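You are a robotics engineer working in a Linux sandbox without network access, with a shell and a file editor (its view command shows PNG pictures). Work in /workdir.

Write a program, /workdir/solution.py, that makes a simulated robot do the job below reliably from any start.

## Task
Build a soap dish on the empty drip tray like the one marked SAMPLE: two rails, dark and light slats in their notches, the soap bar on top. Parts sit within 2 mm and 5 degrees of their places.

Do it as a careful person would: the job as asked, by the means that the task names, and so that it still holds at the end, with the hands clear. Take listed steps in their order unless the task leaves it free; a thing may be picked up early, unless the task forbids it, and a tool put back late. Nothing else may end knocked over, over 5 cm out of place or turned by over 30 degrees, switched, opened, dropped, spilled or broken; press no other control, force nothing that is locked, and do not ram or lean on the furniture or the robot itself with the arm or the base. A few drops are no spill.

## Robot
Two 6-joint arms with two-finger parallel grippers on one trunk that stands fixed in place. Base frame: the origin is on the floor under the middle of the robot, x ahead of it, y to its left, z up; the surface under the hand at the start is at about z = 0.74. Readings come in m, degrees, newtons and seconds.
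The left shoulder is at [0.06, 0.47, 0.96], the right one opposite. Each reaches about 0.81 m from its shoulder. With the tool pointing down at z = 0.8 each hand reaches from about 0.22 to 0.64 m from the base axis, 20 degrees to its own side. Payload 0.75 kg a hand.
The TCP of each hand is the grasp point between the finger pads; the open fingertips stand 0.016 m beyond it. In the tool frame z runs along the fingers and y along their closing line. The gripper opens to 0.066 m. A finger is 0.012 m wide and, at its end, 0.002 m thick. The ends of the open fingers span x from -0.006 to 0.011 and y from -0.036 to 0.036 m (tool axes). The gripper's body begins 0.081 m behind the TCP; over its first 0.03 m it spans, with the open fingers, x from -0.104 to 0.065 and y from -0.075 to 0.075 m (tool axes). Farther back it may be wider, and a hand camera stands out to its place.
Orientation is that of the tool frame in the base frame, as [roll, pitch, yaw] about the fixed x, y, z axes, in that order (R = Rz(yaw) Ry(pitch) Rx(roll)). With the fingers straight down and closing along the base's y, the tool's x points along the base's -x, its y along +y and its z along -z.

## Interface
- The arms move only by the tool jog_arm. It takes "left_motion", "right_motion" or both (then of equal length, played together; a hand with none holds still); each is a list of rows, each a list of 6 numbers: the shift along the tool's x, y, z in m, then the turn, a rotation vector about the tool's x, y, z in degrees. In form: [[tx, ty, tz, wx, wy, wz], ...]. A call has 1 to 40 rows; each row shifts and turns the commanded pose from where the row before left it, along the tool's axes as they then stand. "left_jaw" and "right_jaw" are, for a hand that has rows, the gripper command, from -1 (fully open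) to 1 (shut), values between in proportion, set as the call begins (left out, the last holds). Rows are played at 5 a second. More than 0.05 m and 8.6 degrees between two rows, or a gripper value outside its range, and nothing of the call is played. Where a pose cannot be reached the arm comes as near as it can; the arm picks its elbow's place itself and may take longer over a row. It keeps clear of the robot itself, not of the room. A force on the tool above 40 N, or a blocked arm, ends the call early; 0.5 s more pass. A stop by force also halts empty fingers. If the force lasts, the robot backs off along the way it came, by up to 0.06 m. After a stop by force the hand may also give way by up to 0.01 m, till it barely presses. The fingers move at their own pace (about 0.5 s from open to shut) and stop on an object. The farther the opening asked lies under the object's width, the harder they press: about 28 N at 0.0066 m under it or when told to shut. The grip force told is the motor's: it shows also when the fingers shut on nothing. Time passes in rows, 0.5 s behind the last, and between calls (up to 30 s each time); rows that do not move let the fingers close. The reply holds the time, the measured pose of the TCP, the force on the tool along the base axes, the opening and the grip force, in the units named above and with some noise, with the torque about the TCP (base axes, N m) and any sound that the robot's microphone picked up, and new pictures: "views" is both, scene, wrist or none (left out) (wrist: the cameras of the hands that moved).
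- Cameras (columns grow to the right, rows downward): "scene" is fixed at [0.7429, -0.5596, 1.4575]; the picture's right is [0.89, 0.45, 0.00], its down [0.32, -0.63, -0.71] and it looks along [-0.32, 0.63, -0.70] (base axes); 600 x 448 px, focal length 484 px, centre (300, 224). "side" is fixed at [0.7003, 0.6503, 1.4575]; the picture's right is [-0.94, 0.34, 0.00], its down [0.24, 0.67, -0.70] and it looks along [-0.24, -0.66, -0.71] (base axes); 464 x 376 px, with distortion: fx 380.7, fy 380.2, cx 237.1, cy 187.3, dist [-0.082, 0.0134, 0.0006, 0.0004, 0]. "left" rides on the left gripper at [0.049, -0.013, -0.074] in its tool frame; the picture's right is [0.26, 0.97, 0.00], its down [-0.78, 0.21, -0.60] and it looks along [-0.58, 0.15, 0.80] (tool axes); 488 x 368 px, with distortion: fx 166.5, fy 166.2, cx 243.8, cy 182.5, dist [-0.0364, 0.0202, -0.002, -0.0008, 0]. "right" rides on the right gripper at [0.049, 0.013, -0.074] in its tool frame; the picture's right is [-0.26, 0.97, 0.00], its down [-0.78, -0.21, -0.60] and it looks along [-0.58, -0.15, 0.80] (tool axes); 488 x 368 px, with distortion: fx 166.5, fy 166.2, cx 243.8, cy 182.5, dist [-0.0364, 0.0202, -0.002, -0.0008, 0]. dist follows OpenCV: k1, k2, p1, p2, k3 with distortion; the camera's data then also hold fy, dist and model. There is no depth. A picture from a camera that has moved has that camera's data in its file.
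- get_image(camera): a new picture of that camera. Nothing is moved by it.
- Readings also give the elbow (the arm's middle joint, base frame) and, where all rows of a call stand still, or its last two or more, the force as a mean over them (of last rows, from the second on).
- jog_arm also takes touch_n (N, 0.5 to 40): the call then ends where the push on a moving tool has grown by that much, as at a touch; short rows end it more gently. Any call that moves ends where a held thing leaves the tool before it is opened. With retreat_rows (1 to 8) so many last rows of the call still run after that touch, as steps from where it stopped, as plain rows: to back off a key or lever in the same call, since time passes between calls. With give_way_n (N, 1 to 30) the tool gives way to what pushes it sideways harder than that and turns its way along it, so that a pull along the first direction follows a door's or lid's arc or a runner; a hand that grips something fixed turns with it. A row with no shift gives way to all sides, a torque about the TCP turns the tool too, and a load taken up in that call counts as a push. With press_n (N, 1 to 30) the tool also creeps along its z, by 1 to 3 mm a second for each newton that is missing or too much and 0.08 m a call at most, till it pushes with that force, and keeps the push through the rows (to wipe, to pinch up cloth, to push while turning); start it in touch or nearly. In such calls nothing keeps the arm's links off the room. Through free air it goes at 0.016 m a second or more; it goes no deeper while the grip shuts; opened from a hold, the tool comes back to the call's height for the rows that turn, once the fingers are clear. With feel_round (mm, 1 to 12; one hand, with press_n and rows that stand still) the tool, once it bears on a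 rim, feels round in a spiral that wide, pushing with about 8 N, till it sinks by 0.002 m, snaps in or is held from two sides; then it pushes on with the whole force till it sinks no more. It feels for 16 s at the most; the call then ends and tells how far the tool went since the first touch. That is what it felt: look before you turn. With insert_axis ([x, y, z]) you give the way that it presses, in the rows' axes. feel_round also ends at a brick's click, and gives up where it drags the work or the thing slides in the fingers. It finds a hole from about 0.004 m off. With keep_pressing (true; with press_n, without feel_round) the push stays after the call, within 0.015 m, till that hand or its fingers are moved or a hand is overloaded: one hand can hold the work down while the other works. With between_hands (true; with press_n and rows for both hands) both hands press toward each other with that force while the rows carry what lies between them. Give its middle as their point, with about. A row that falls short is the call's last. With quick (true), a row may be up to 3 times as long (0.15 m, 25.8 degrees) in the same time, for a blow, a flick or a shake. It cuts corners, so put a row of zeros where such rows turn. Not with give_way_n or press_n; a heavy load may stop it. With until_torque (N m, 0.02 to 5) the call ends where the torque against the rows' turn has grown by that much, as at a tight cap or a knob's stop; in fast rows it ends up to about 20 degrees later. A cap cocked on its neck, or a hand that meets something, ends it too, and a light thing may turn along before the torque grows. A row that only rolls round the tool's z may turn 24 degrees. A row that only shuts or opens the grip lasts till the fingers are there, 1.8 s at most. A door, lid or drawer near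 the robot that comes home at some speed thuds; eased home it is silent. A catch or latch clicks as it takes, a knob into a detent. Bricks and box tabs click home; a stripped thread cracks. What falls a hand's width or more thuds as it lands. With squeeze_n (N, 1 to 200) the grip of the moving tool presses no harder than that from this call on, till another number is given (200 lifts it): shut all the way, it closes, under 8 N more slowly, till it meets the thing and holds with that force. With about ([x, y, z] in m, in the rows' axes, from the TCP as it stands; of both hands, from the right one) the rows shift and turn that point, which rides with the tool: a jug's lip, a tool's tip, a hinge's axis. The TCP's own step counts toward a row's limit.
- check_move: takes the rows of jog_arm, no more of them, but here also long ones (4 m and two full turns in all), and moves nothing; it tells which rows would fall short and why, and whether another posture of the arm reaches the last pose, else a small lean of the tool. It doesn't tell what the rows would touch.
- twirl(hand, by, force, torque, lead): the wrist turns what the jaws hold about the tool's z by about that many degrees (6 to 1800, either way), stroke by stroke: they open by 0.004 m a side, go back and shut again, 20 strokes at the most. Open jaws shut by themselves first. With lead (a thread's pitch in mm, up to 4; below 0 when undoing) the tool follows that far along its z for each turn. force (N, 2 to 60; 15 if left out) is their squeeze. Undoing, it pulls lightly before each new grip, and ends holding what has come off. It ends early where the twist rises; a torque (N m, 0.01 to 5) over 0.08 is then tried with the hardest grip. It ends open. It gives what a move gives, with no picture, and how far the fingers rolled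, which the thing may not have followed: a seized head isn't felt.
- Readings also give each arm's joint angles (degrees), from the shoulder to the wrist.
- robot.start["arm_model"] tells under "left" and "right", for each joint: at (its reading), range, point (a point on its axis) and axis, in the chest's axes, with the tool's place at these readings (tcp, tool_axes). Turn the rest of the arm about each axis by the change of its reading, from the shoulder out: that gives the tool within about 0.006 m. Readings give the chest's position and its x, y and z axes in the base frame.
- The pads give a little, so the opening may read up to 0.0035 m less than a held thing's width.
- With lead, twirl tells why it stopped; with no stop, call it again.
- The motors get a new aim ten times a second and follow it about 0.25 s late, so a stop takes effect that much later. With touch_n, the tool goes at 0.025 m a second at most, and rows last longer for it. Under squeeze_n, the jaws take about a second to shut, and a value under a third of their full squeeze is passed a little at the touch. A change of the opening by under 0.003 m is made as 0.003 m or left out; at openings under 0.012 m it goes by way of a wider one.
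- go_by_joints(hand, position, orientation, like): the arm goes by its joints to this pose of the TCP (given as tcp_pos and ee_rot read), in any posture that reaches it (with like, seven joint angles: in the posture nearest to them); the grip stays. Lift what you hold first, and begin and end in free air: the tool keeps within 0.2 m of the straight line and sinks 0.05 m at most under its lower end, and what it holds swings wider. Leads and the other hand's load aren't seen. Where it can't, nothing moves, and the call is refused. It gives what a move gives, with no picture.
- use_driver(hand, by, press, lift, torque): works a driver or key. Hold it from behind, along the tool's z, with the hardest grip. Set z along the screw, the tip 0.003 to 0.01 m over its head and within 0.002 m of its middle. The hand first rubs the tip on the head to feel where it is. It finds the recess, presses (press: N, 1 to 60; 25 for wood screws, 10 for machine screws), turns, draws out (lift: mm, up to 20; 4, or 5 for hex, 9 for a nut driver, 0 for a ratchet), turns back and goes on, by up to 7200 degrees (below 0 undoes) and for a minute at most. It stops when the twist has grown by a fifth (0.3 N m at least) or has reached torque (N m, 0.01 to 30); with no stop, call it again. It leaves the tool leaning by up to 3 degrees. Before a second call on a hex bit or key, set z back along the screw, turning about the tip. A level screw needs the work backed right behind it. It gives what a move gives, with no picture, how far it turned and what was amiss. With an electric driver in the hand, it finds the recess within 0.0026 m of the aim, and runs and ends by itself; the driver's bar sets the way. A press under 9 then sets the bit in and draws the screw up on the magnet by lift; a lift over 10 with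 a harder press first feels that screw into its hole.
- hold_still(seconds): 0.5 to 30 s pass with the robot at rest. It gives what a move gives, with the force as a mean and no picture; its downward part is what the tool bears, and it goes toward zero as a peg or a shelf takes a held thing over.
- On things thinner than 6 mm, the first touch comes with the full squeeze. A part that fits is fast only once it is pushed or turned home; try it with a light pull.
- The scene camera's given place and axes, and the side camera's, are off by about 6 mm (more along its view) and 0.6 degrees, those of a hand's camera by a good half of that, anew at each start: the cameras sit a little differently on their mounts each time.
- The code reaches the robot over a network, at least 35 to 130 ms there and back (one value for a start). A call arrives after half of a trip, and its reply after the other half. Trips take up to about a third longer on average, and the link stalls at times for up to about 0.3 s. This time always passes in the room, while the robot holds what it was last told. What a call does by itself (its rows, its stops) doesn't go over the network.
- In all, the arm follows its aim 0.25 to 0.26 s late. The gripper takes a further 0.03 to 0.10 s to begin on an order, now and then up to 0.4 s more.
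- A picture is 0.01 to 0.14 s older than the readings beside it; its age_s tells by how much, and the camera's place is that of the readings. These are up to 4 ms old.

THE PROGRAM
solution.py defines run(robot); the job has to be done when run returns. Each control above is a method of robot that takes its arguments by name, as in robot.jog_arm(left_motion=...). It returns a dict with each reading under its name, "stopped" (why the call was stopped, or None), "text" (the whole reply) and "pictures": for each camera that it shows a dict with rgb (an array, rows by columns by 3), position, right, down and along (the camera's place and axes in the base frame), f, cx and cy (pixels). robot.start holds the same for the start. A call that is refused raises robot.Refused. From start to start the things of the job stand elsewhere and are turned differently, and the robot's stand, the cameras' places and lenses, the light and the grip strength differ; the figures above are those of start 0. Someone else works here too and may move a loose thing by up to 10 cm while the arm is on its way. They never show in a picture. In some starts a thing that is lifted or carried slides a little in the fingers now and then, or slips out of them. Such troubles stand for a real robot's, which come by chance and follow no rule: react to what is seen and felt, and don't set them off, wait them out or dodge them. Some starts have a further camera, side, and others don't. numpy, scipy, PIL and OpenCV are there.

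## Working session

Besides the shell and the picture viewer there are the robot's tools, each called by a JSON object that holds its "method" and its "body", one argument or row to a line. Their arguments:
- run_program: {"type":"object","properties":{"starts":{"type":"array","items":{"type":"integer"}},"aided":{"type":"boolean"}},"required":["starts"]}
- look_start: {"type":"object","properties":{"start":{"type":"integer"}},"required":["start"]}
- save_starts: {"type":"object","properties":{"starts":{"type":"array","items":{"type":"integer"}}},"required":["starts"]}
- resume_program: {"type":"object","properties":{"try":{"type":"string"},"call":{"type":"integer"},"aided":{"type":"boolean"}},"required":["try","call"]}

Start 0 reads:
t: 0.0
left_tcp_pos: [0.309, 0.1734, 1.0701]
left_ee_rot: [179.5, -0.4, -180.0]
left_ft_force: [-0.2, -0.4, 0.2]
left_ft_torque: [0.02, -0.05, 0.05]
left_finger_gap: 0.0661
left_grip_force: 0.0
left_joint angles: [50.0, 5.9, 0.0, 80.7, 0.0, 94.0, 50.0]
left_elbow: [0.1179, 0.4009, 1.2521]
right_tcp_pos: [0.3436, -0.0864, 1.0284]
right_ee_rot: [-179.3, -0.4, -179.9]
right_ft_force: [-0.4, 0.2, 1.1]
right_ft_torque: [-0.07, 0.03, 0.0]
right_finger_gap: 0.0661
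right_grip_force: 0.0
right_joint angles: [53.5, 24.9, 0.0, 61.0, 0.0, 94.9, 53.4]
right_elbow: [0.167, -0.3249, 1.2069]
chest position: [-0.0002, -0.0, 0.96]
chest axes: [[1.0, 0.0004, 0.0], [-0.0004, 1.0, 0.0], [0.0, 0.0, 1.0]]
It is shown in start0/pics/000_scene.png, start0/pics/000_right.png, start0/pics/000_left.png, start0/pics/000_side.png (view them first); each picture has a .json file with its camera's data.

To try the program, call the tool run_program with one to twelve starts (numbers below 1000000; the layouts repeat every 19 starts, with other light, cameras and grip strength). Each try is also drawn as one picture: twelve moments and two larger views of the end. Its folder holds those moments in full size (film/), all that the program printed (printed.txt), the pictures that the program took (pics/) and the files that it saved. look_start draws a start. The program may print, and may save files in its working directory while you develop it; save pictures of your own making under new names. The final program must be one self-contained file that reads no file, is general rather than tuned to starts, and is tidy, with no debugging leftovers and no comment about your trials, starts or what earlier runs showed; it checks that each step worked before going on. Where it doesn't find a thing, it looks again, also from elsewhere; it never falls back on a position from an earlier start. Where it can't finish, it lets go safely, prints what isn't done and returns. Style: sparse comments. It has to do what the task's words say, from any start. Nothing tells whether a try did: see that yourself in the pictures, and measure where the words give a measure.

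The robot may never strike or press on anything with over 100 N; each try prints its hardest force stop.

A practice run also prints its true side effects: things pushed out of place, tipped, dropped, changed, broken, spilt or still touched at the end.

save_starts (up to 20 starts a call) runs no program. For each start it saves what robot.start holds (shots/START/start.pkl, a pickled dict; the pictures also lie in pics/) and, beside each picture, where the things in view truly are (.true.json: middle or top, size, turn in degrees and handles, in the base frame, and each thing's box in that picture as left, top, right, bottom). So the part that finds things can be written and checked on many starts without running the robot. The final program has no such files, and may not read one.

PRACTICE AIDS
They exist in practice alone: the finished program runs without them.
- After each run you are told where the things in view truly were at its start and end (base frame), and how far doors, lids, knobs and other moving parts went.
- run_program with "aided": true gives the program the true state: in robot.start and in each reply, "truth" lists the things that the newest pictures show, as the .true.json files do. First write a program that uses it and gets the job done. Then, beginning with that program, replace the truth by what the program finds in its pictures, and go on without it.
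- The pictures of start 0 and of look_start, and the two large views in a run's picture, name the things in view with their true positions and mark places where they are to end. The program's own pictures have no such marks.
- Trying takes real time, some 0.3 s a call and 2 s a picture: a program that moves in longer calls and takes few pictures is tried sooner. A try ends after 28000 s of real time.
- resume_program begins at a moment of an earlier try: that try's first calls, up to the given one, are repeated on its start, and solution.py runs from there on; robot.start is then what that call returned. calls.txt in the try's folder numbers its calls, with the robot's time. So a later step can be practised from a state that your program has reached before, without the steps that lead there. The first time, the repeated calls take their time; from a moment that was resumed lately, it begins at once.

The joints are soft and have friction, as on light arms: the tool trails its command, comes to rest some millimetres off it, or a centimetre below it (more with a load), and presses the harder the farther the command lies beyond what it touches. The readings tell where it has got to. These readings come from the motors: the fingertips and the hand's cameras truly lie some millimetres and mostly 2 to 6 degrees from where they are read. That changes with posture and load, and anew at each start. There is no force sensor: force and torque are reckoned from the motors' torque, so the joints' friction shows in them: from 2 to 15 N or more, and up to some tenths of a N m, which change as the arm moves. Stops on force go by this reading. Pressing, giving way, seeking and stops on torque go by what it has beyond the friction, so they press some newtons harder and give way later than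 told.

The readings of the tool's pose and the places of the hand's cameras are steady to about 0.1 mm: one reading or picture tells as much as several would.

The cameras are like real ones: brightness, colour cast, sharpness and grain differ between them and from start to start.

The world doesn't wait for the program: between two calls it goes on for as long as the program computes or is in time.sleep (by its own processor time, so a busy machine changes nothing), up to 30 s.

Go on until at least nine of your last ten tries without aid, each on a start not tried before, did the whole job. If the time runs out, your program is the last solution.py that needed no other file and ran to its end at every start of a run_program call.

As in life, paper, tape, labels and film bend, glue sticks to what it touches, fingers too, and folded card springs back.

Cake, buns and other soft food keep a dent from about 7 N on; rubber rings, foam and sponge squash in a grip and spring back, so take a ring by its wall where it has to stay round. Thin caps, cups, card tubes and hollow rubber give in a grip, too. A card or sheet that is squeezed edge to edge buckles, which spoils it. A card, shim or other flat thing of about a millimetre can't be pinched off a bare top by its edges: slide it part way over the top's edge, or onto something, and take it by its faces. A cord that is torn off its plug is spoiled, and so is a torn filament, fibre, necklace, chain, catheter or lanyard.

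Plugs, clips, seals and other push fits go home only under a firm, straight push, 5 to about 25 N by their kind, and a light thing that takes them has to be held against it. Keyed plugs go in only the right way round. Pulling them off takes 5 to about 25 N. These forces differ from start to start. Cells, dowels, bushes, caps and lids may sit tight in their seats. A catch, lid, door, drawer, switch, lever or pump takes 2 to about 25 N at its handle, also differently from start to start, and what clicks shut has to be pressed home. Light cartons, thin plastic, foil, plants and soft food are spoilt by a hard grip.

```bash
cd /workdir; ls -laR . | head -50; cat start0/pics/*.json; nproc; free -g; python3 -c "import cv2, numpy, scipy; print(cv2.__version__, numpy.__version__, scipy.__version__)"; python3 --version
```

```text
.:
total 16
drwxr-xr-x  4 agent agent 4096 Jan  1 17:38 .
drwxr-xr-x 22 root  root  4096 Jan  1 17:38 ..
drwxr-xr-x  2 agent agent 4096 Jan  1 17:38 pics
drwxr-xr-x  3 agent agent 4096 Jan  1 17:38 start0

./pics:
total 8
drwxr-xr-x 2 agent agent 4096 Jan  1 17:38 .
drwxr-xr-x 4 agent agent 4096 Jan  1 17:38 ..

./start0:
total 12
drwxr-xr-x 3 agent agent 4096 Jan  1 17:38 .
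drwxr-xr-x 4 agent agent 4096 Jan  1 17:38 ..
drwxr-xr-x 2 agent agent 4096 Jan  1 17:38 pics

./start0/pics:
total 1228
drwxr-xr-x 2 agent agent   4096 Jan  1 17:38 .
drwxr-xr-x 3 agent agent   4096 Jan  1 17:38 ..
-rw-r--r-- 1 agent agent    276 Jan  1  1970 000_left.json
-rw-r--r-- 1 agent agent 263174 Jan  1  1970 000_left.png
-rw-r--r-- 1 agent agent    279 Jan  1  1970 000_right.json
-rw-r--r-- 1 agent agent 275930 Jan  1  1970 000_right.png
-rw-r--r-- 1 agent agent    198 Jan  1  1970 000_scene.json
-rw-r--r-- 1 agent agent 404869 Jan  1  1970 000_scene.png
-rw-r--r-- 1 agent agent    273 Jan  1  1970 000_side.json
-rw-r--r-- 1 agent agent 281401 Jan  1  1970 000_side.png
{"position": [0.261, 0.1607, 1.1441], "right": [-0.2561, 0.9665, 0.0113], "down": [0.7801, 0.1998, 0.5929], "along": [0.5708, 0.1607, -0.8052], "f": 166.5, "cx": 243.8, "cy": 182.5, "fy": 166.2, "dist": [-0.0364, 0.0202, -0.002, -0.0008, 0], "model": "radial", "age_s": 0.054}{"position": [0.2951, -0.0733, 1.1028], "right": [0.2532, 0.9674, -0.0129], "down": [0.781, -0.1965, 0.5928], "along": [0.5709, -0.1602, -0.8053], "f": 166.5, "cx": 243.8, "cy": 182.5, "fy": 166.2, "dist": [-0.0364, 0.0202, -0.002, -0.0008, 0], "model": "radial", "age_s": 0.039}{"position": [0.7429, -0.5596, 1.4575], "right": [0.8928, 0.4505, 0.0], "down": [0.3172, -0.6287, -0.7101], "along": [-0.3198, 0.6339, -0.7041], "f": 483.8, "cx": 300.0, "cy": 224.0, "age_s": 0.081}{"position": [0.7003, 0.6503, 1.4575], "right": [-0.9413, 0.3375, 0.0], "down": [0.2395, 0.668, -0.7045], "along": [-0.2378, -0.6632, -0.7097], "f": 380.7, "cx": 237.1, "cy": 187.3, "fy": 380.2, "dist": [-0.082, 0.0134, 0.0006, 0.0004, 0], "model": "radial", "age_s": 0.11}2
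               total        used        free      shared  buff/cache   available
Mem:               3           0           3           0           0           3
Swap:              0           0           0
4.12.0 2.3.5 1.16.1
Python 3.13.15
```

View /workdir/start0/pics/000_scene.png

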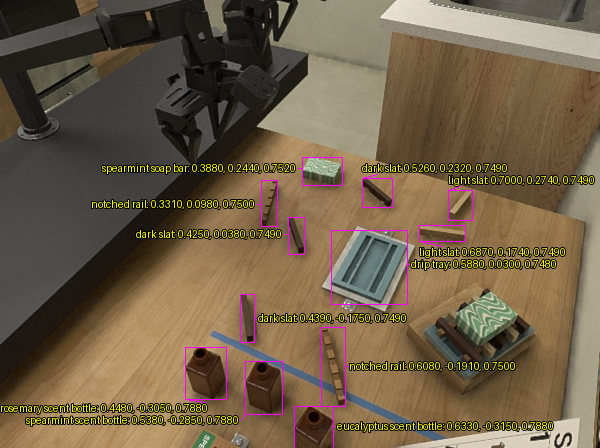

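View /workdir/start0/pics/000_right.png

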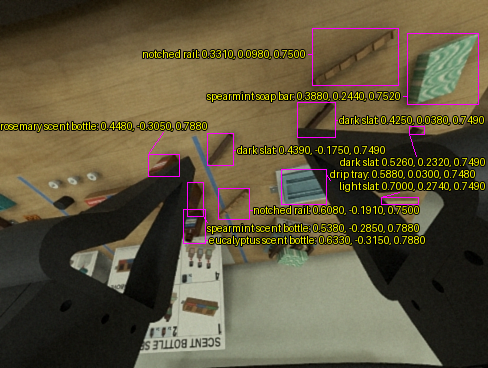

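View /workdir/start0/pics/000_left.png

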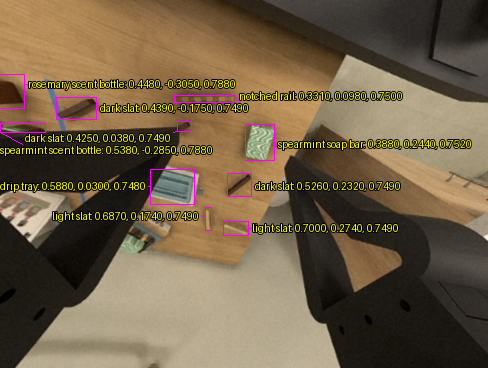

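View /workdir/start0/pics/000_side.png

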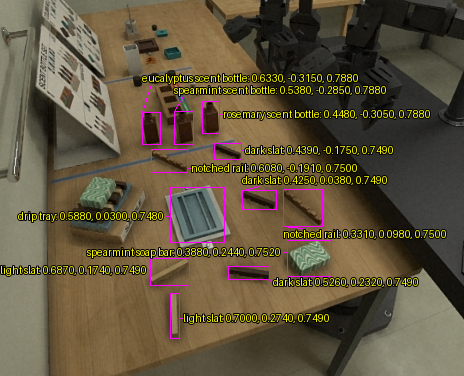

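{"method": "save_starts", "body": {
  "starts": [0,1,2,3,4,5,6,7,8,9,10,11,12,13,14,15,16,17,18]
}}

```text
shots/0: start.pkl, pics/000_scene.true.json, pics/000_right.true.json, pics/000_left.true.json, pics/000_side.true.json
shots/1: start.pkl, pics/000_scene.true.json, pics/000_right.true.json, pics/000_left.true.json, pics/000_side.true.json
shots/2: start.pkl, pics/000_scene.true.json, pics/000_right.true.json, pics/000_left.true.json, pics/000_side.true.json
shots/3: start.pkl, pics/000_scene.true.json, pics/000_right.true.json, pics/000_left.true.json, pics/000_side.true.json
shots/4: start.pkl, pics/000_scene.true.json, pics/000_right.true.json, pics/000_left.true.json, pics/000_side.true.json
shots/5: start.pkl, pics/000_scene.true.json, pics/000_right.true.json, pics/000_left.true.json, pics/000_side.true.json
shots/6: start.pkl, pics/000_scene.true.json, pics/000_right.true.json, pics/000_left.true.json, pics/000_side.true.json
shots/7: start.pkl, pics/000_scene.true.json, pics/000_right.true.json, pics/000_left.true.json, pics/000_side.true.json
shots/8: start.pkl, pics/000_scene.true.json, pics/000_right.true.json, pics/000_left.true.json, pics/000_side.true.json
shots/9: start.pkl, pics/000_scene.true.json, pics/000_right.true.json, pics/000_left.true.json, pics/000_side.true.json
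shots/10: start.pkl, pics/000_scene.true.json, pics/000_right.true.json, pics/000_left.true.json, pics/000_side.true.json
shots/11: start.pkl, pics/000_scene.true.json, pics/000_right.true.json, pics/000_left.true.json, pics/000_side.true.json
shots/12: start.pkl, pics/000_scene.true.json, pics/000_right.true.json, pics/000_left.true.json, pics/000_side.true.json
shots/13: start.pkl, pics/000_scene.true.json, pics/000_right.true.json, pics/000_left.true.json, pics/000_side.true.json
shots/14: start.pkl, pics/000_scene.true.json, pics/000_right.true.json, pics/000_left.true.json, pics/000_side.true.json
shots/15: start.pkl, pics/000_scene.true.json, pics/000_right.true.json, pics/000_left.true.json, pics/000_side.true.json
shots/16: start.pkl, pics/000_scene.true.json, pics/000_right.true.json, pics/000_left.true.json, pics/000_side.true.json
shots/17: start.pkl, pics/000_scene.true.json, pics/000_right.true.json, pics/000_left.true.json, pics/000_side.true.json
shots/18: start.pkl, pics/000_scene.true.json, pics/000_right.true.json, pics/000_left.true.json, pics/000_side.true.json
```

```bash
cd /workdir; ls -R shots/0; cat shots/0/pics/000_scene.true.json; echo; python3 -c "
import pickle
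d=pickle.load(open('shots/0/start.pkl','rb'))
for k,v in d.items():
    if k=='pictures':
        for c,p in v.items(): print(c,{a:(b if a!='rgb' else b.shape) for a,b in p.items()})
    else: print(k,repr(v))
"
```

```text
shots/0:
pics
start.pkl

shots/0/pics:
000_left.json
000_left.png
000_left.true.json
000_right.json
000_right.png
000_right.true.json
000_scene.json
000_scene.png
000_scene.true.json
000_side.json
000_side.png
000_side.true.json
{"time_s": 0.0, "things": [{"name": "notched rail", "centre": [0.331, 0.098, 0.75], "size": [0.128, 0.01, 0.02], "yaw": -72.0, "tilt": 0, "foot_top_z": [0.74, 0.76], "box": [261, 180, 277, 226]}, {"name": "notched rail", "centre": [0.608, -0.191, 0.75], "size": [0.128, 0.01, 0.02], "yaw": -53.0, "tilt": 0, "foot_top_z": [0.74, 0.76], "box": [321, 327, 345, 406]}, {"name": "dark slat", "centre": [0.439, -0.175, 0.749], "size": [0.088, 0.011, 0.018], "yaw": -52.0, "tilt": 0, "foot_top_z": [0.74, 0.758], "box": [240, 294, 254, 342]}, {"name": "light slat", "centre": [0.7, 0.274, 0.749], "size": [0.088, 0.011, 0.018], "yaw": -101.0, "tilt": 0, "foot_top_z": [0.74, 0.758], "box": [448, 190, 472, 220]}, {"name": "dark slat", "centre": [0.425, 0.038, 0.749], "size": [0.088, 0.011, 0.018], "yaw": -49.0, "tilt": 0, "foot_top_z": [0.74, 0.758], "box": [288, 217, 304, 254]}, {"name": "light slat", "centre": [0.687, 0.174, 0.749], "size": [0.088, 0.011, 0.018], "yaw": 15.0, "tilt": 0, "foot_top_z": [0.74, 0.758], "box": [419, 225, 465, 241]}, {"name": "dark slat", "centre": [0.526, 0.232, 0.749], "size": [0.088, 0.011, 0.018], "yaw": -30.0, "tilt": 0, "foot_top_z": [0.74, 0.758], "box": [362, 178, 392, 207]}, {"name": "spearmint soap bar", "centre": [0.388, 0.244, 0.752], "size": [0.078, 0.054, 0.024], "yaw": 6.0, "tilt": 0, "foot_top_z":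 [0.74, 0.764], "box": [302, 157, 342, 185]}, {"name": "rosemary scent bottle", "centre": [0.448, -0.305, 0.788], "size": [0.04, 0.04, 0.096], "yaw": -87.0, "tilt": 0, "foot_top_z": [0.74, 0.836], "box": [185, 347, 226, 399]}, {"name": "spearmint scent bottle", "centre": [0.538, -0.285, 0.788], "size": [0.04, 0.04, 0.096], "yaw": -86.0, "tilt": 0, "foot_top_z": [0.74, 0.836], "box": [245, 361, 282, 414]}, {"name": "drip tray", "centre": [0.588, 0.03, 0.748], "size": [0.148, 0.096, 0.016], "yaw": -90.0, "tilt": 0, "foot_top_z": [0.74, 0.756], "box": [331, 230, 407, 304]}, {"name": "eucalyptus scent bottle", "centre": [0.633, -0.315, 0.788], "size": [0.04, 0.04, 0.096], "yaw": -96.0, "tilt": 0, "foot_top_z": [0.74, 0.836], "box": [294, 406, 333, 448]}]}
stopped None
text 't: 0.0\nleft_tcp_pos: [0.309, 0.1734, 1.0701]\nleft_ee_rot: [179.5, -0.4, -180.0]\nleft_ft_force: [-0.2, -0.4, 0.2]\nleft_ft_torque: [0.02, -0.05, 0.05]\nleft_finger_gap: 0.0661\nleft_grip_force: 0.0\nleft_joint angles: [50.0, 5.9, 0.0, 80.7, 0.0, 94.0, 50.0]\nleft_elbow: [0.1179, 0.4009, 1.2521]\nright_tcp_pos: [0.3436, -0.0864, 1.0284]\nright_ee_rot: [-179.3, -0.4, -179.9]\nright_ft_force: [-0.4, 0.2, 1.1]\nright_ft_torque: [-0.07, 0.03, 0.0]\nright_finger_gap: 0.0661\nright_grip_force: 0.0\nright_joint angles: [53.5, 24.9, 0.0, 61.0, 0.0, 94.9, 53.4]\nright_elbow: [0.167, -0.3249, 1.2069]\nchest position: [-0.0002, -0.0, 0.96]\nchest axes: [[1.0, 0.0004, 0.0], [-0.0004, 1.0, 0.0], [0.0, 0.0, 1.0]]'
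t 0.0
left_tcp_pos [0.309, 0.1734, 1.0701]
left_ee_rot [179.5, -0.4, -180.0]
left_ft_force [-0.2, -0.4, 0.2]
left_ft_torque [0.02, -0.05, 0.05]
left_finger_gap 0.0661
left_grip_force 0.0
left_joint angles [50.0, 5.9, 0.0, 80.7, 0.0, 94.0, 50.0]
left_elbow [0.1179, 0.4009, 1.2521]
right_tcp_pos [0.3436, -0.0864, 1.0284]
right_ee_rot [-179.3, -0.4, -179.9]
right_ft_force [-0.4, 0.2, 1.1]
right_ft_torque [-0.07, 0.03, 0.0]
right_finger_gap 0.0661
right_grip_force 0.0
right_joint angles [53.5, 24.9, 0.0, 61.0, 0.0, 94.9, 53.4]
right_elbow [0.167, -0.3249, 1.2069]
chest position [-0.0002, -0.0, 0.96]
chest axes [[1.0, 0.0004, 0.0], [-0.0004, 1.0, 0.0], [0.0, 0.0, 1.0]]
scene {'position': array([ 0.7429, -0.5596,  1.4575]), 'right': array([0.8928, 0.4505, 0.    ]), 'down': array([ 0.3172, -0.6287, -0.7101]), 'along': array([-0.3198,  0.6339, -0.7041]), 'f': 483.8, 'cx': 300.0, 'cy': 224.0, 'age_s': 0.081, 'rgb': (448, 600, 3)}
right {'position': array([ 0.2951, -0.0733,  1.1028]), 'right': array([ 0.2532,  0.9674, -0.0129]), 'down': array([ 0.781 , -0.1965,  0.5928]), 'along': array([ 0.5709, -0.1602, -0.8053]), 'f': 166.5, 'cx': 243.8, 'cy': 182.5, 'fy': 166.2, 'dist': array([-0.0364,  0.0202, -0.002 , -0.0008,  0.    ]), 'model': 'radial', 'age_s': 0.039, 'rgb': (368, 488, 3)}
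left {'position': array([0.261 , 0.1607, 1.1441]), 'right': array([-0.2561,  0.9665,  0.0113]), 'down': array([0.7801, 0.1998, 0.5929]), 'along': array([ 0.5708,  0.1607, -0.8052]), 'f': 166.5, 'cx': 243.8, 'cy': 182.5, 'fy': 166.2, 'dist': array([-0.0364,  0.0202, -0.002 , -0.0008,  0.    ]), 'model': 'radial', 'age_s': 0.054, 'rgb': (368, 488, 3)}
side {'position': array([0.7003, 0.6503, 1.4575]), 'right': array([-0.9413,  0.3375,  0.    ]), 'down': array([ 0.2395,  0.668 , -0.7045]), 'along': array([-0.2378, -0.6632, -0.7097]), 'f': 380.7, 'cx': 237.1, 'cy': 187.3, 'fy': 380.2, 'dist': array([-0.082 ,  0.0134,  0.0006,  0.0004,  0.    ]), 'model': 'radial', 'age_s': 0.11, 'rgb': (376, 464, 3)}
arm_model {'left': {'at': [50.01, 5.94, 0.01, 80.73, -0.02, 94.02, 49.96], 'range': [[-175.0, 175.0], [-104.0, 70.0], [0.0, 0.0], [2.0, 178.0], [-175.0, 175.0], [-105.0, 126.0], [-175.0, 175.0]], 'point': [[0.06, 0.47, -0.0481], [0.06, 0.47, 0.0], [0.06, 0.47, 0.0], [0.118, 0.4008, 0.2922], [0.2463, 0.2479, 0.3039], [0.3105, 0.1714, 0.3097], [0.3097, 0.1724, 0.2049]], 'axis': [[0.0, 0.0, -1.0], [0.7661, 0.6427, 0.0], [0.0, 0.0, 0.0], [0.7661, 0.6427, 0.0], [-0.6416, 0.7648, -0.0582], [0.7661, 0.6427, 0.0004], [0.0074, -0.0094, 0.9999]], 'slides': [False, False, False, False, False, False, False], 'tcp': [0.3091, 0.1733, 0.11], 'tool_axes': [[-1.0, 0.0, 0.0066], [0.0001, 1.0, 0.0094], [-0.0066, 0.0094, -0.9999]]}, 'right': {'at': [53.55, 24.92, 0.0, 61.03, -0.04, 94.85, 53.38], 'range': [[-175.0, 175.0], [-104.0, 70.0], [0.0, 0.0], [2.0, 178.0], [-175.0, 175.0], [-105.0, 126.0], [-175.0, 175.0]], 'point': [[0.06, -0.47, -0.048], [0.06, -0.47, 0.0], [0.06, -0.47, 0.0], [0.1672, -0.3249, 0.247], [0.2857, -0.1644, 0.2611], [0.345, -0.0842, 0.2682], [0.3442, -0.0854, 0.1634]], 'axis':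 [[0.0, 0.0, 1.0], [-0.8044, 0.5941, 0.0], [0.0, 0.0, 0.0], [-0.8044, 0.5941, 0.0], [0.5926, 0.8024, 0.0706], [-0.8043, 0.5942, -0.0006], [-0.0078, -0.0116, -0.9999]], 'slides': [False, False, False, False, False, False, False], 'tcp': [0.3435, -0.0865, 0.0684], 'tool_axes': [[-1.0, -0.0021, 0.007], [-0.0022, 0.9999, -0.0116], [-0.007, -0.0116, -0.9999]]}}
```

```bash
cd /workdir; mkdir -p dev; cat > dev/show.py <<'E'
import pickle, json, numpy as np, cv2
for s in range(19):
    d=pickle.load(open(f'shots/{s}/start.pkl','rb'))
    th={}
    for c in ['scene','side','left','right']:
        try: t=json.load(open(f'shots/{s}/pics/000_{c}.true.json'))
        except: continue
        for x in t['things']:
            th[(x['name'],tuple(x['centre']))]=x
    print('---',s,[c for c in ['scene','side','left','right'] if c in d], d['scene']['position'], d['scene']['rgb'].shape, d['scene']['f'], d['left']['rgb'].shape, d['left']['f'], d['chest position'], d['left_tcp_pos'], d['right_tcp_pos'])
    for k,x in sorted(th.items()):
        print('   ',x['name'],x['centre'],x['size'],x['yaw'],x['tilt'], {a:b for a,b in x.items() if a not in('name','centre','size','yaw','tilt','box','foot_top_z')})
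E
python3 dev/show.py
```

```text
Traceback (most recent call last):
  File "/workdir/dev/show.py", line 10, in <module>
    print('---',s,[c for c in ['scene','side','left','right'] if c in d], d['scene']['position'], d['scene']['rgb'].shape, d['scene']['f'], d['left']['rgb'].shape, d['left']['f'], d['chest position'], d['left_tcp_pos'], d['right_tcp_pos'])
                                                                          ~^^^^^^^^^
KeyError: 'scene'
```

```bash
cd /workdir; cat > dev/show.py <<'E'
import pickle, json, numpy as np, cv2
for s in range(19):
    d=pickle.load(open(f'shots/{s}/start.pkl','rb'))
    P=d['pictures']
    th={}
    for c in ['scene','side','left','right']:
        try: t=json.load(open(f'shots/{s}/pics/000_{c}.true.json'))
        except: continue
        for x in t['things']:
            th[(x['name'],tuple(x['centre']))]=x
    print('---',s,list(P), P['scene']['position'], P['scene']['rgb'].shape, P['scene']['f'], P['left']['rgb'].shape, P['left']['f'], d['chest position'], d['left_tcp_pos'], d['right_tcp_pos'])
    for k,x in sorted(th.items()):
        print('   ',x['name'],x['centre'],x['size'],x['yaw'],x['tilt'], {a:b for a,b in x.items() if a not in('name','centre','size','yaw','tilt','box','foot_top_z')} or '')
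E
python3 dev/show.py
```

```text
--- 0 ['scene', 'right', 'left', 'side'] [ 0.7429 -0.5596  1.4575] (448, 600, 3) 483.8 (368, 488, 3) 166.5 [-0.0002, -0.0, 0.96] [0.309, 0.1734, 1.0701] [0.3436, -0.0864, 1.0284]
    dark slat [0.425, 0.038, 0.749] [0.088, 0.011, 0.018] -49.0 0 
    dark slat [0.439, -0.175, 0.749] [0.088, 0.011, 0.018] -52.0 0 
    dark slat [0.526, 0.232, 0.749] [0.088, 0.011, 0.018] -30.0 0 
    drip tray [0.588, 0.03, 0.748] [0.148, 0.096, 0.016] -90.0 0 
    eucalyptus scent bottle [0.633, -0.315, 0.788] [0.04, 0.04, 0.096] -96.0 0 
    light slat [0.687, 0.174, 0.749] [0.088, 0.011, 0.018] 15.0 0 
    light slat [0.7, 0.274, 0.749] [0.088, 0.011, 0.018] -101.0 0 
    notched rail [0.331, 0.098, 0.75] [0.128, 0.01, 0.02] -72.0 0 
    notched rail [0.608, -0.191, 0.75] [0.128, 0.01, 0.02] -53.0 0 
    rosemary scent bottle [0.448, -0.305, 0.788] [0.04, 0.04, 0.096] -87.0 0 
    spearmint scent bottle [0.538, -0.285, 0.788] [0.04, 0.04, 0.096] -86.0 0 
    spearmint soap bar [0.388, 0.244, 0.752] [0.078, 0.054, 0.024] 6.0 0 
--- 1 ['scene', 'right', 'left', 'side'] [ 0.7181 -0.4785  1.5999] (448, 600, 3) 502.6 (368, 488, 3) 166.5 [0.0001, 0.0001, 0.9599] [0.3941, 0.2601, 1.0562] [0.3246, -0.1403, 1.0037]
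    dark slat [0.351, 0.218, 0.749] [0.088, 0.011, 0.018] -147.0 0 
    dark slat [0.368, -0.198, 0.749] [0.088, 0.011, 0.018] -75.0 0 
    dark slat [0.588, 0.162, 0.749] [0.088, 0.011, 0.018] -107.0 0 
    drip tray [0.588, -0.02, 0.748] [0.148, 0.096, 0.016] -90.0 0 
    eucalyptus scent bottle [0.633, -0.365, 0.788] [0.04, 0.04, 0.096] -96.0 0 
    light slat [0.443, 0.03, 0.749] [0.088, 0.011, 0.018] -122.0 0 
    light slat [0.459, 0.203, 0.749] [0.088, 0.011, 0.018] 128.0 0 
    notched rail [0.319, 0.049, 0.75] [0.128, 0.01, 0.02] 111.0 0 
    notched rail [0.595, -0.181, 0.75] [0.128, 0.01, 0.02] -172.0 0 
    rosemary scent bottle [0.448, -0.355, 0.788] [0.04, 0.04, 0.096] -87.0 0 
    spearmint scent bottle [0.538, -0.335, 0.788] [0.04, 0.04, 0.096] -86.0 0 
    spearmint soap bar [0.416, -0.097, 0.752] [0.078, 0.054, 0.024] 15.0 0 
--- 2 ['scene', 'right', 'left', 'side'] [0.7275 0.6548 1.4243] (448, 600, 3) 505.2 (368, 488, 3) 166.5 [-0.0, -0.0002, 0.9598] [0.3089, 0.1738, 1.066] [0.3333, -0.1187, 0.9792]
    dark slat [0.349, 0.036, 0.749] [0.088, 0.011, 0.018] -80.0 0 
    dark slat [0.379, 0.148, 0.749] [0.088, 0.011, 0.018] -60.0 0 
    dark slat [0.404, 0.25, 0.749] [0.088, 0.011, 0.018] -25.0 0 
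    drip tray [0.588, -0.02, 0.748] [0.148, 0.096, 0.016] -90.0 0 
    eucalyptus scent bottle [0.633, -0.365, 0.788] [0.04, 0.04, 0.096] -96.0 0 
    light slat [0.651, 0.166, 0.749] [0.088, 0.011, 0.018] -115.0 0 
    light slat [0.732, 0.199, 0.749] [0.088, 0.011, 0.018] -61.0 0 
    notched rail [0.323, -0.141, 0.75] [0.128, 0.01, 0.02] -171.0 0 
    notched rail [0.412, -0.275, 0.75] [0.128, 0.01, 0.02] 36.0 0 
    rosemary scent bottle [0.448, -0.355, 0.788] [0.04, 0.04, 0.096] -87.0 0 
    spearmint scent bottle [0.538, -0.335, 0.788] [0.04, 0.04, 0.096] -86.0 0 
    spearmint soap bar [0.475, 0.142, 0.752] [0.078, 0.054, 0.024] -13.0 0 
--- 3 ['scene', 'right', 'left', 'side'] [ 0.4883 -0.5675  1.5096] (448, 600, 3) 517.8 (368, 488, 3) 166.5 [0.0001, 0.0001, 0.9598] [0.3851, 0.1632, 0.9813] [0.271, -0.1021, 1.0746]
    dark slat [0.304, 0.009, 0.749] [0.088, 0.011, 0.018] -39.0 0 
    dark slat [0.329, 0.183, 0.749] [0.088, 0.011, 0.018] 93.0 0 
    dark slat [0.431, 0.083, 0.749] [0.088, 0.011, 0.018] -111.0 0 
    drip tray [0.588, 0.03, 0.748] [0.148, 0.096, 0.016] -90.0 0 
    light slat [0.579, -0.199, 0.749] [0.088, 0.011, 0.018] -52.0 0 
    light slat [0.694, 0.216, 0.749] [0.088, 0.011, 0.018] -126.0 0 
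    notched rail [0.369, -0.101, 0.75] [0.128, 0.01, 0.02] -96.0 0 
    notched rail [0.456, -0.133, 0.75] [0.128, 0.01, 0.02] -57.0 0 
    rosemary scent bottle [0.448, -0.305, 0.788] [0.04, 0.04, 0.096] -87.0 0 
    spearmint scent bottle [0.538, -0.285, 0.788] [0.04, 0.04, 0.096] -86.0 0 
    spearmint soap bar [0.555, 0.251, 0.752] [0.078, 0.054, 0.024] 152.0 0 
--- 4 ['scene', 'right', 'left', 'side'] [0.7277 0.5001 1.5671] (448, 600, 3) 522.6 (368, 488, 3) 166.5 [0.0, -0.0001, 0.96] [0.2766, 0.0875, 1.0572] [0.3694, -0.1962, 1.0274]
    dark slat [0.314, -0.117, 0.749] [0.088, 0.011, 0.018] 66.0 0 
    dark slat [0.351, 0.228, 0.749] [0.088, 0.011, 0.018] 45.0 0 
    dark slat [0.355, 0.06, 0.749] [0.088, 0.011, 0.018] -10.0 0 
    drip tray [0.588, -0.02, 0.748] [0.148, 0.096, 0.016] -90.0 0 
    eucalyptus scent bottle [0.633, -0.365, 0.788] [0.04, 0.04, 0.096] -96.0 0 
    light slat [0.428, 0.159, 0.749] [0.088, 0.011, 0.018] -88.0 0 
    light slat [0.517, 0.216, 0.749] [0.088, 0.011, 0.018] 20.0 0 
    notched rail [0.49, -0.002, 0.75] [0.128, 0.01, 0.02] 92.0 0 
    notched rail [0.534, -0.178, 0.75] [0.128, 0.01, 0.02] 17.0 0 
    rosemary scent bottle [0.448, -0.355, 0.788] [0.04, 0.04, 0.096] -87.0 0 
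    spearmint scent bottle [0.538, -0.335, 0.788] [0.04, 0.04, 0.096] -86.0 0 
    spearmint soap bar [0.516, 0.136, 0.752] [0.078, 0.054, 0.024] 143.0 0 
--- 5 ['scene', 'right', 'left', 'side'] [0.5575 0.9922 1.6096] (448, 600, 3) 615.4 (368, 488, 3) 166.5 [-0.0, 0.0, 0.9601] [0.3105, 0.1709, 1.0568] [0.3192, -0.1523, 1.0197]
    dark slat [0.318, -0.032, 0.749] [0.088, 0.011, 0.018] 7.0 0 
    dark slat [0.456, -0.002, 0.749] [0.088, 0.011, 0.018] -130.0 0 
    dark slat [0.561, 0.225, 0.749] [0.088, 0.011, 0.018] -29.0 0 
    drip tray [0.588, -0.02, 0.748] [0.148, 0.096, 0.016] -90.0 0 
    eucalyptus scent bottle [0.633, -0.365, 0.788] [0.04, 0.04, 0.096] -96.0 0 
    light slat [0.46, -0.163, 0.749] [0.088, 0.011, 0.018] 143.0 0 
    light slat [0.473, 0.144, 0.749] [0.088, 0.011, 0.018] 28.0 0 
    notched rail [0.324, -0.174, 0.75] [0.128, 0.01, 0.02] -7.0 0 
    notched rail [0.587, -0.216, 0.75] [0.128, 0.01, 0.02] 58.0 0 
    rosemary scent bottle [0.448, -0.355, 0.788] [0.04, 0.04, 0.096] -87.0 0 
    spearmint scent bottle [0.538, -0.335, 0.788] [0.04, 0.04, 0.096] -86.0 0 
    spearmint soap bar [0.674, 0.195, 0.752] [0.078, 0.054, 0.024] -69.0 0 
--- 6 ['scene', 'right', 'left', 'side'] [ 0.8115 -0.5112  1.3714] (448, 600, 3) 543.9 (368, 488, 3) 166.5 [0.0, -0.0, 0.9599] [0.3457, 0.2364, 1.0546] [0.347, -0.0715, 1.022]
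    dark slat [0.296, 0.119, 0.749] [0.088, 0.011, 0.018] 81.0 0 
    dark slat [0.355, 0.177, 0.749] [0.088, 0.011, 0.018] 98.0 0 
    dark slat [0.427, 0.129, 0.749] [0.088, 0.011, 0.018] -61.0 0 
    drip tray [0.588, 0.03, 0.748] [0.148, 0.096, 0.016] -90.0 0 
    eucalyptus scent bottle [0.633, -0.315, 0.788] [0.04, 0.04, 0.096] -96.0 0 
    light slat [0.439, -0.044, 0.749] [0.088, 0.011, 0.018] -89.0 0 
    light slat [0.573, 0.292, 0.749] [0.088, 0.011, 0.018] -143.0 0 
    notched rail [0.348, -0.139, 0.75] [0.128, 0.01, 0.02] 62.0 0 
    notched rail [0.518, -0.157, 0.75] [0.128, 0.01, 0.02] -163.0 0 
    rosemary scent bottle [0.448, -0.305, 0.788] [0.04, 0.04, 0.096] -87.0 0 
    spearmint scent bottle [0.538, -0.285, 0.788] [0.04, 0.04, 0.096] -86.0 0 
    spearmint soap bar [0.416, 0.299, 0.752] [0.078, 0.054, 0.024] -79.0 0 
--- 7 ['scene', 'right', 'left', 'side'] [0.749  0.6414 1.5184] (448, 600, 3) 574.0 (368, 488, 3) 166.5 [0.0002, -0.0001, 0.9601] [0.3263, 0.1387, 1.0228] [0.3371, -0.1091, 1.0211]
    dark slat [0.323, 0.029, 0.749] [0.088, 0.011, 0.018] -71.0 0 
    dark slat [0.423, 0.223, 0.749] [0.088, 0.011, 0.018] -179.0 0 
    dark slat [0.484, 0.088, 0.749] [0.088, 0.011, 0.018] 56.0 0 
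    drip tray [0.588, -0.02, 0.748] [0.148, 0.096, 0.016] -90.0 0 
    light slat [0.368, -0.032, 0.749] [0.088, 0.011, 0.018] 86.0 0 
    light slat [0.516, 0.222, 0.749] [0.088, 0.011, 0.018] -93.0 0 
    notched rail [0.33, -0.154, 0.75] [0.128, 0.01, 0.02] 139.0 0 
    notched rail [0.496, -0.034, 0.75] [0.128, 0.01, 0.02] -83.0 0 
    rosemary scent bottle [0.448, -0.355, 0.788] [0.04, 0.04, 0.096] -87.0 0 
    spearmint scent bottle [0.538, -0.335, 0.788] [0.04, 0.04, 0.096] -86.0 0 
    spearmint soap bar [0.62, 0.131, 0.752] [0.078, 0.054, 0.024] -45.0 0 
--- 8 ['scene', 'right', 'left', 'side'] [0.3954 0.6485 1.5219] (448, 600, 3) 571.9 (368, 488, 3) 166.5 [0.0, -0.0001, 0.96] [0.275, 0.0937, 1.0552] [0.326, -0.1385, 1.0546]
    dark slat [0.388, -0.07, 0.749] [0.088, 0.011, 0.018] -180.0 0 
    dark slat [0.447, 0.004, 0.749] [0.088, 0.011, 0.018] 127.0 0 
    dark slat [0.466, 0.153, 0.749] [0.088, 0.011, 0.018] 102.0 0 
    drip tray [0.588, -0.02, 0.748] [0.148, 0.096, 0.016] -90.0 0 
    light slat [0.334, 0.134, 0.749] [0.088, 0.011, 0.018] -2.0 0 
    light slat [0.541, 0.248, 0.749] [0.088, 0.011, 0.018] -135.0 0 
    notched rail [0.368, -0.207, 0.75] [0.128, 0.01, 0.02] -114.0 0 
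    notched rail [0.497, -0.228, 0.75] [0.128, 0.01, 0.02] 176.0 0 
    rosemary scent bottle [0.448, -0.355, 0.788] [0.04, 0.04, 0.096] -87.0 0 
    spearmint scent bottle [0.538, -0.335, 0.788] [0.04, 0.04, 0.096] -86.0 0 
    spearmint soap bar [0.576, 0.131, 0.752] [0.078, 0.054, 0.024] -155.0 0 
--- 9 ['scene', 'right', 'left', 'side'] [ 0.816  -0.4698  1.5705] (448, 600, 3) 486.3 (368, 488, 3) 166.5 [-0.0, 0.0002, 0.9601] [0.3412, 0.2423, 1.0552] [0.2827, -0.0637, 1.0584]
    dark slat [0.347, -0.006, 0.749] [0.088, 0.011, 0.018] -2.0 0 
    dark slat [0.376, 0.3, 0.749] [0.088, 0.011, 0.018] 141.0 0 
    dark slat [0.377, 0.203, 0.749] [0.088, 0.011, 0.018] -93.0 0 
    light slat [0.497, 0.264, 0.749] [0.088, 0.011, 0.018] 37.0 0 
    light slat [0.512, 0.156, 0.749] [0.088, 0.011, 0.018] -122.0 0 
    notched rail [0.383, -0.133, 0.75] [0.128, 0.01, 0.02] 18.0 0 
    notched rail [0.514, 0.003, 0.75] [0.128, 0.01, 0.02] 93.0 0 
    rosemary scent bottle [0.498, -0.255, 0.788] [0.04, 0.04, 0.096] -87.0 0 
    spearmint scent bottle [0.588, -0.235, 0.788] [0.04, 0.04, 0.096] -86.0 0 
    spearmint soap bar [0.684, 0.32, 0.752] [0.078, 0.054, 0.024] -104.0 0 
--- 10 ['scene', 'right', 'left', 'side'] [ 0.341  -0.6852  1.3459] (448, 600, 3) 510.7 (368, 488, 3) 166.5 [-0.0001, -0.0001, 0.96] [0.3622, 0.2096, 1.017] [0.267, -0.113, 1.07]
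    dark slat [0.286, 0.168, 0.749] [0.088, 0.011, 0.018] -140.0 0 
    dark slat [0.405, 0.144, 0.749] [0.088, 0.011, 0.018] -81.0 0 
    dark slat [0.434, 0.002, 0.749] [0.088, 0.011, 0.018] -81.0 0 
    drip tray [0.588, 0.08, 0.748] [0.148, 0.096, 0.016] -90.0 0 
    light slat [0.335, 0.045, 0.749] [0.088, 0.011, 0.018] 48.0 0 
    light slat [0.535, 0.298, 0.749] [0.088, 0.011, 0.018] -156.0 0 
    notched rail [0.413, -0.196, 0.75] [0.128, 0.01, 0.02] 12.0 0 
    notched rail [0.495, -0.125, 0.75] [0.128, 0.01, 0.02] 19.0 0 
    rosemary scent bottle [0.448, -0.255, 0.788] [0.04, 0.04, 0.096] -87.0 0 
    spearmint scent bottle [0.538, -0.235, 0.788] [0.04, 0.04, 0.096] -86.0 0 
    spearmint soap bar [0.664, 0.319, 0.752] [0.078, 0.054, 0.024] 3.0 0 
--- 11 ['scene', 'right', 'left', 'side'] [ 0.4628 -0.9483  1.593 ] (448, 600, 3) 615.4 (368, 488, 3) 166.5 [0.0001, 0.0001, 0.9601] [0.4681, 0.377, 0.98] [0.2885, -0.0306, 1.0481]
    dark slat [0.342, 0.164, 0.749] [0.088, 0.011, 0.018] 92.0 0 
    dark slat [0.351, 0.242, 0.749] [0.088, 0.011, 0.018] -163.0 0 
    dark slat [0.516, 0.203, 0.749] [0.088, 0.011, 0.018] 18.0 0 
    drip tray [0.588, 0.08, 0.748] [0.148, 0.096, 0.016] -90.0 0 
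    light slat [0.464, -0.003, 0.749] [0.088, 0.011, 0.018] -90.0 0 
    light slat [0.615, 0.262, 0.749] [0.088, 0.011, 0.018] -6.0 0 
    notched rail [0.359, -0.132, 0.75] [0.128, 0.01, 0.02] -3.0 0 
    notched rail [0.623, -0.094, 0.75] [0.128, 0.01, 0.02] 162.0 0 
    rosemary scent bottle [0.448, -0.255, 0.788] [0.04, 0.04, 0.096] -87.0 0 
    spearmint scent bottle [0.538, -0.235, 0.788] [0.04, 0.04, 0.096] -86.0 0 
    spearmint soap bar [0.725, 0.224, 0.752] [0.078, 0.054, 0.024] 0.0 0 
--- 12 ['scene', 'right', 'left', 'side'] [ 0.6879 -0.5827  1.5402] (448, 600, 3) 543.8 (368, 488, 3) 166.5 [-0.0001, -0.0001, 0.96] [0.34, 0.0989, 0.9972] [0.3123, -0.1672, 1.0721]
    dark slat [0.35, 0.04, 0.749] [0.088, 0.011, 0.018] 63.0 0 
    dark slat [0.39, -0.179, 0.749] [0.088, 0.011, 0.018] -17.0 0 
    dark slat [0.512, 0.18, 0.749] [0.088, 0.011, 0.018] -99.0 0 
    drip tray [0.588, -0.07, 0.748] [0.148, 0.096, 0.016] -90.0 0 
    light slat [0.434, -0.077, 0.749] [0.088, 0.011, 0.018] -116.0 0 
    light slat [0.573, 0.159, 0.749] [0.088, 0.011, 0.018] -73.0 0 
    notched rail [0.482, -0.278, 0.75] [0.128, 0.01, 0.02] -94.0 0 
    notched rail [0.624, 0.115, 0.75] [0.128, 0.01, 0.02] -91.0 0 
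    rosemary scent bottle [0.448, -0.405, 0.788] [0.04, 0.04, 0.096] -87.0 0 
    spearmint scent bottle [0.538, -0.385, 0.788] [0.04, 0.04, 0.096] -86.0 0 
    spearmint soap bar [0.476, 0.082, 0.752] [0.078, 0.054, 0.024] 12.0 0 
--- 13 ['scene', 'right', 'left', 'side'] [ 0.4063 -0.7158  1.3184] (448, 600, 3) 545.0 (368, 488, 3) 166.5 [-0.0002, 0.0002, 0.96] [0.4044, 0.2822, 1.0435] [0.3444, -0.0806, 0.9978]
    dark slat [0.42, -0.196, 0.749] [0.088, 0.011, 0.018] 118.0 0 
    dark slat [0.478, 0.236, 0.749] [0.088, 0.011, 0.018] 148.0 0 
    dark slat [0.615, 0.205, 0.749] [0.088, 0.011, 0.018] 21.0 0 
    drip tray [0.588, -0.02, 0.748] [0.148, 0.096, 0.016] -90.0 0 
    light slat [0.322, 0.151, 0.749] [0.088, 0.011, 0.018] -92.0 0 
    light slat [0.469, -0.116, 0.749] [0.088, 0.011, 0.018] 5.0 0 
    notched rail [0.368, 0.042, 0.75] [0.128, 0.01, 0.02] -87.0 0 
    notched rail [0.581, -0.208, 0.75] [0.128, 0.01, 0.02] -56.0 0 
    rosemary scent bottle [0.448, -0.355, 0.788] [0.04, 0.04, 0.096] -87.0 0 
    spearmint scent bottle [0.538, -0.335, 0.788] [0.04, 0.04, 0.096] -86.0 0 
    spearmint soap bar [0.447, 0.112, 0.752] [0.078, 0.054, 0.024] -28.0 0 
--- 14 ['scene', 'right', 'left', 'side'] [0.758  0.6625 1.4137] (448, 600, 3) 525.5 (368, 488, 3) 166.5 [0.0002, -0.0001, 0.9599] [0.404, 0.2223, 0.9838] [0.2753, -0.0911, 1.0689]
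    dark slat [0.399, 0.196, 0.749] [0.088, 0.011, 0.018] 96.0 0 
    dark slat [0.464, 0.061, 0.749] [0.088, 0.011, 0.018] 97.0 0 
    dark slat [0.474, -0.083, 0.749] [0.088, 0.011, 0.018] 120.0 0 
    drip tray [0.588, -0.02, 0.748] [0.148, 0.096, 0.016] -90.0 0 
    light slat [0.293, 0.056, 0.749] [0.088, 0.011, 0.018] -84.0 0 
    light slat [0.504, 0.104, 0.749] [0.088, 0.011, 0.018] 79.0 0 
    notched rail [0.307, -0.133, 0.75] [0.128, 0.01, 0.02] 157.0 0 
    notched rail [0.619, -0.195, 0.75] [0.128, 0.01, 0.02] -138.0 0 
    rosemary scent bottle [0.448, -0.355, 0.788] [0.04, 0.04, 0.096] -87.0 0 
    spearmint soap bar [0.628, 0.152, 0.752] [0.078, 0.054, 0.024] 11.0 0 
--- 15 ['scene', 'right', 'left', 'side'] [ 0.581  -0.6402  1.4848] (448, 600, 3) 572.3 (368, 488, 3) 166.5 [-0.0001, 0.0, 0.9599] [0.3629, 0.2084, 1.0283] [0.3435, -0.0838, 0.9889]
    dark slat [0.339, 0.177, 0.749] [0.088, 0.011, 0.018] -87.0 0 
    dark slat [0.438, 0.216, 0.749] [0.088, 0.011, 0.018] 12.0 0 
    dark slat [0.464, -0.187, 0.749] [0.088, 0.011, 0.018] 85.0 0 
    drip tray [0.588, -0.07, 0.748] [0.148, 0.096, 0.016] -90.0 0 
    light slat [0.308, 0.042, 0.749] [0.088, 0.011, 0.018] -122.0 0 
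    light slat [0.436, -0.101, 0.749] [0.088, 0.011, 0.018] -172.0 0 
    notched rail [0.344, -0.197, 0.75] [0.128, 0.01, 0.02] -150.0 0 
    notched rail [0.418, 0.028, 0.75] [0.128, 0.01, 0.02] -103.0 0 
    rosemary scent bottle [0.448, -0.405, 0.788] [0.04, 0.04, 0.096] -87.0 0 
    spearmint scent bottle [0.538, -0.385, 0.788] [0.04, 0.04, 0.096] -86.0 0 
    spearmint soap bar [0.521, 0.11, 0.752] [0.078, 0.054, 0.024] -135.0 0 
--- 16 ['scene', 'right', 'left', 'side'] [ 0.6316 -0.7403  1.3751] (448, 600, 3) 591.8 (368, 488, 3) 166.5 [0.0, 0.0001, 0.9599] [0.3382, 0.1044, 1.0023] [0.3909, -0.2277, 0.9829]
    dark slat [0.383, 0.048, 0.749] [0.088, 0.011, 0.018] 136.0 0 
    dark slat [0.396, -0.155, 0.749] [0.088, 0.011, 0.018] -44.0 0 
    dark slat [0.578, 0.14, 0.749] [0.088, 0.011, 0.018] 175.0 0 
    drip tray [0.588, -0.07, 0.748] [0.148, 0.096, 0.016] -90.0 0 
    eucalyptus scent bottle [0.633, -0.415, 0.788] [0.04, 0.04, 0.096] -96.0 0 
    light slat [0.478, 0.093, 0.749] [0.088, 0.011, 0.018] 108.0 0 
    light slat [0.495, -0.078, 0.749] [0.088, 0.011, 0.018] -93.0 0 
    notched rail [0.455, -0.264, 0.75] [0.128, 0.01, 0.02] 128.0 0 
    notched rail [0.627, -0.22, 0.75] [0.128, 0.01, 0.02] -165.0 0 
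    rosemary scent bottle [0.448, -0.405, 0.788] [0.04, 0.04, 0.096] -87.0 0 
    spearmint scent bottle [0.538, -0.385, 0.788] [0.04, 0.04, 0.096] -86.0 0 
    spearmint soap bar [0.435, -0.063, 0.752] [0.078, 0.054, 0.024] -91.0 0 
--- 17 ['scene', 'right', 'left', 'side'] [ 0.601  -0.8668  1.7923] (448, 600, 3) 615.4 (368, 488, 3) 166.5 [0.0001, -0.0001, 0.9601] [0.3232, 0.1449, 1.0202] [0.2664, -0.1146, 1.0693]
    dark slat [0.368, -0.082, 0.749] [0.088, 0.011, 0.018] -3.0 0 
    dark slat [0.374, 0.153, 0.749] [0.088, 0.011, 0.018] -25.0 0 
    dark slat [0.484, 0.084, 0.749] [0.088, 0.011, 0.018] -172.0 0 
    drip tray [0.588, -0.02, 0.748] [0.148, 0.096, 0.016] -90.0 0 
    light slat [0.436, -0.136, 0.749] [0.088, 0.011, 0.018] 18.0 0 
    light slat [0.446, 0.014, 0.749] [0.088, 0.011, 0.018] 75.0 0 
    notched rail [0.401, -0.265, 0.75] [0.128, 0.01, 0.02] -2.0 0 
    notched rail [0.542, -0.212, 0.75] [0.128, 0.01, 0.02] -121.0 0 
    rosemary scent bottle [0.448, -0.355, 0.788] [0.04, 0.04, 0.096] -87.0 0 
    spearmint soap bar [0.559, 0.186, 0.752] [0.078, 0.054, 0.024] -71.0 0 
--- 18 ['scene', 'right', 'left', 'side'] [0.8117 0.4931 1.5321] (448, 600, 3) 574.6 (368, 488, 3) 166.5 [0.0001, 0.0001, 0.9598] [0.4092, 0.2813, 1.0229] [0.3467, -0.068, 0.9805]
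    dark slat [0.429, 0.033, 0.749] [0.088, 0.011, 0.018] 93.0 0 
    dark slat [0.448, 0.12, 0.749] [0.088, 0.011, 0.018] 2.0 0 
    dark slat [0.501, 0.276, 0.749] [0.088, 0.011, 0.018] 135.0 0 
    drip tray [0.588, 0.03, 0.748] [0.148, 0.096, 0.016] -90.0 0 
    eucalyptus scent bottle [0.633, -0.315, 0.788] [0.04, 0.04, 0.096] -96.0 0 
    light slat [0.431, -0.103, 0.749] [0.088, 0.011, 0.018] -16.0 0 
    light slat [0.564, -0.104, 0.749] [0.088, 0.011, 0.018] -6.0 0 
    notched rail [0.338, -0.168, 0.75] [0.128, 0.01, 0.02] -24.0 0 
    notched rail [0.594, -0.166, 0.75] [0.128, 0.01, 0.02] 150.0 0 
    rosemary scent bottle [0.448, -0.305, 0.788] [0.04, 0.04, 0.096] -87.0 0 
    spearmint scent bottle [0.538, -0.285, 0.788] [0.04, 0.04, 0.096] -86.0 0 
    spearmint soap bar [0.459, 0.181, 0.752] [0.078, 0.054, 0.024] 164.0 0 
```

```bash
cd /workdir; cat > dev/mont.py <<'E'
import pickle, json, numpy as np, cv2
ims=[]
for s in range(19):
    d=pickle.load(open(f'shots/{s}/start.pkl','rb'))
    im=d['pictures']['scene']['rgb'][...,::-1].copy()
    cv2.putText(im,str(s),(5,25),0,0.8,(0,255,255),2)
    ims.append(im)
ims.append(ims[0]*0)
for k in range(0,20,6):
    g=(ims[k:k+6]+[ims[0]*0]*6)[:6]
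    cv2.imwrite(f'dev/m{k}.png',np.vstack([np.hstack(g[:3]),np.hstack(g[3:])]))
d=pickle.load(open(f'shots/0/start.pkl','rb'))
im=d['pictures']['scene']['rgb'][...,::-1]
cv2.imwrite('dev/z.png',cv2.resize(im[200:410,300:560],None,fx=5,fy=5,interpolation=cv2.INTER_CUBIC))
E
python3 dev/mont.py
```

```text
(no output)
```

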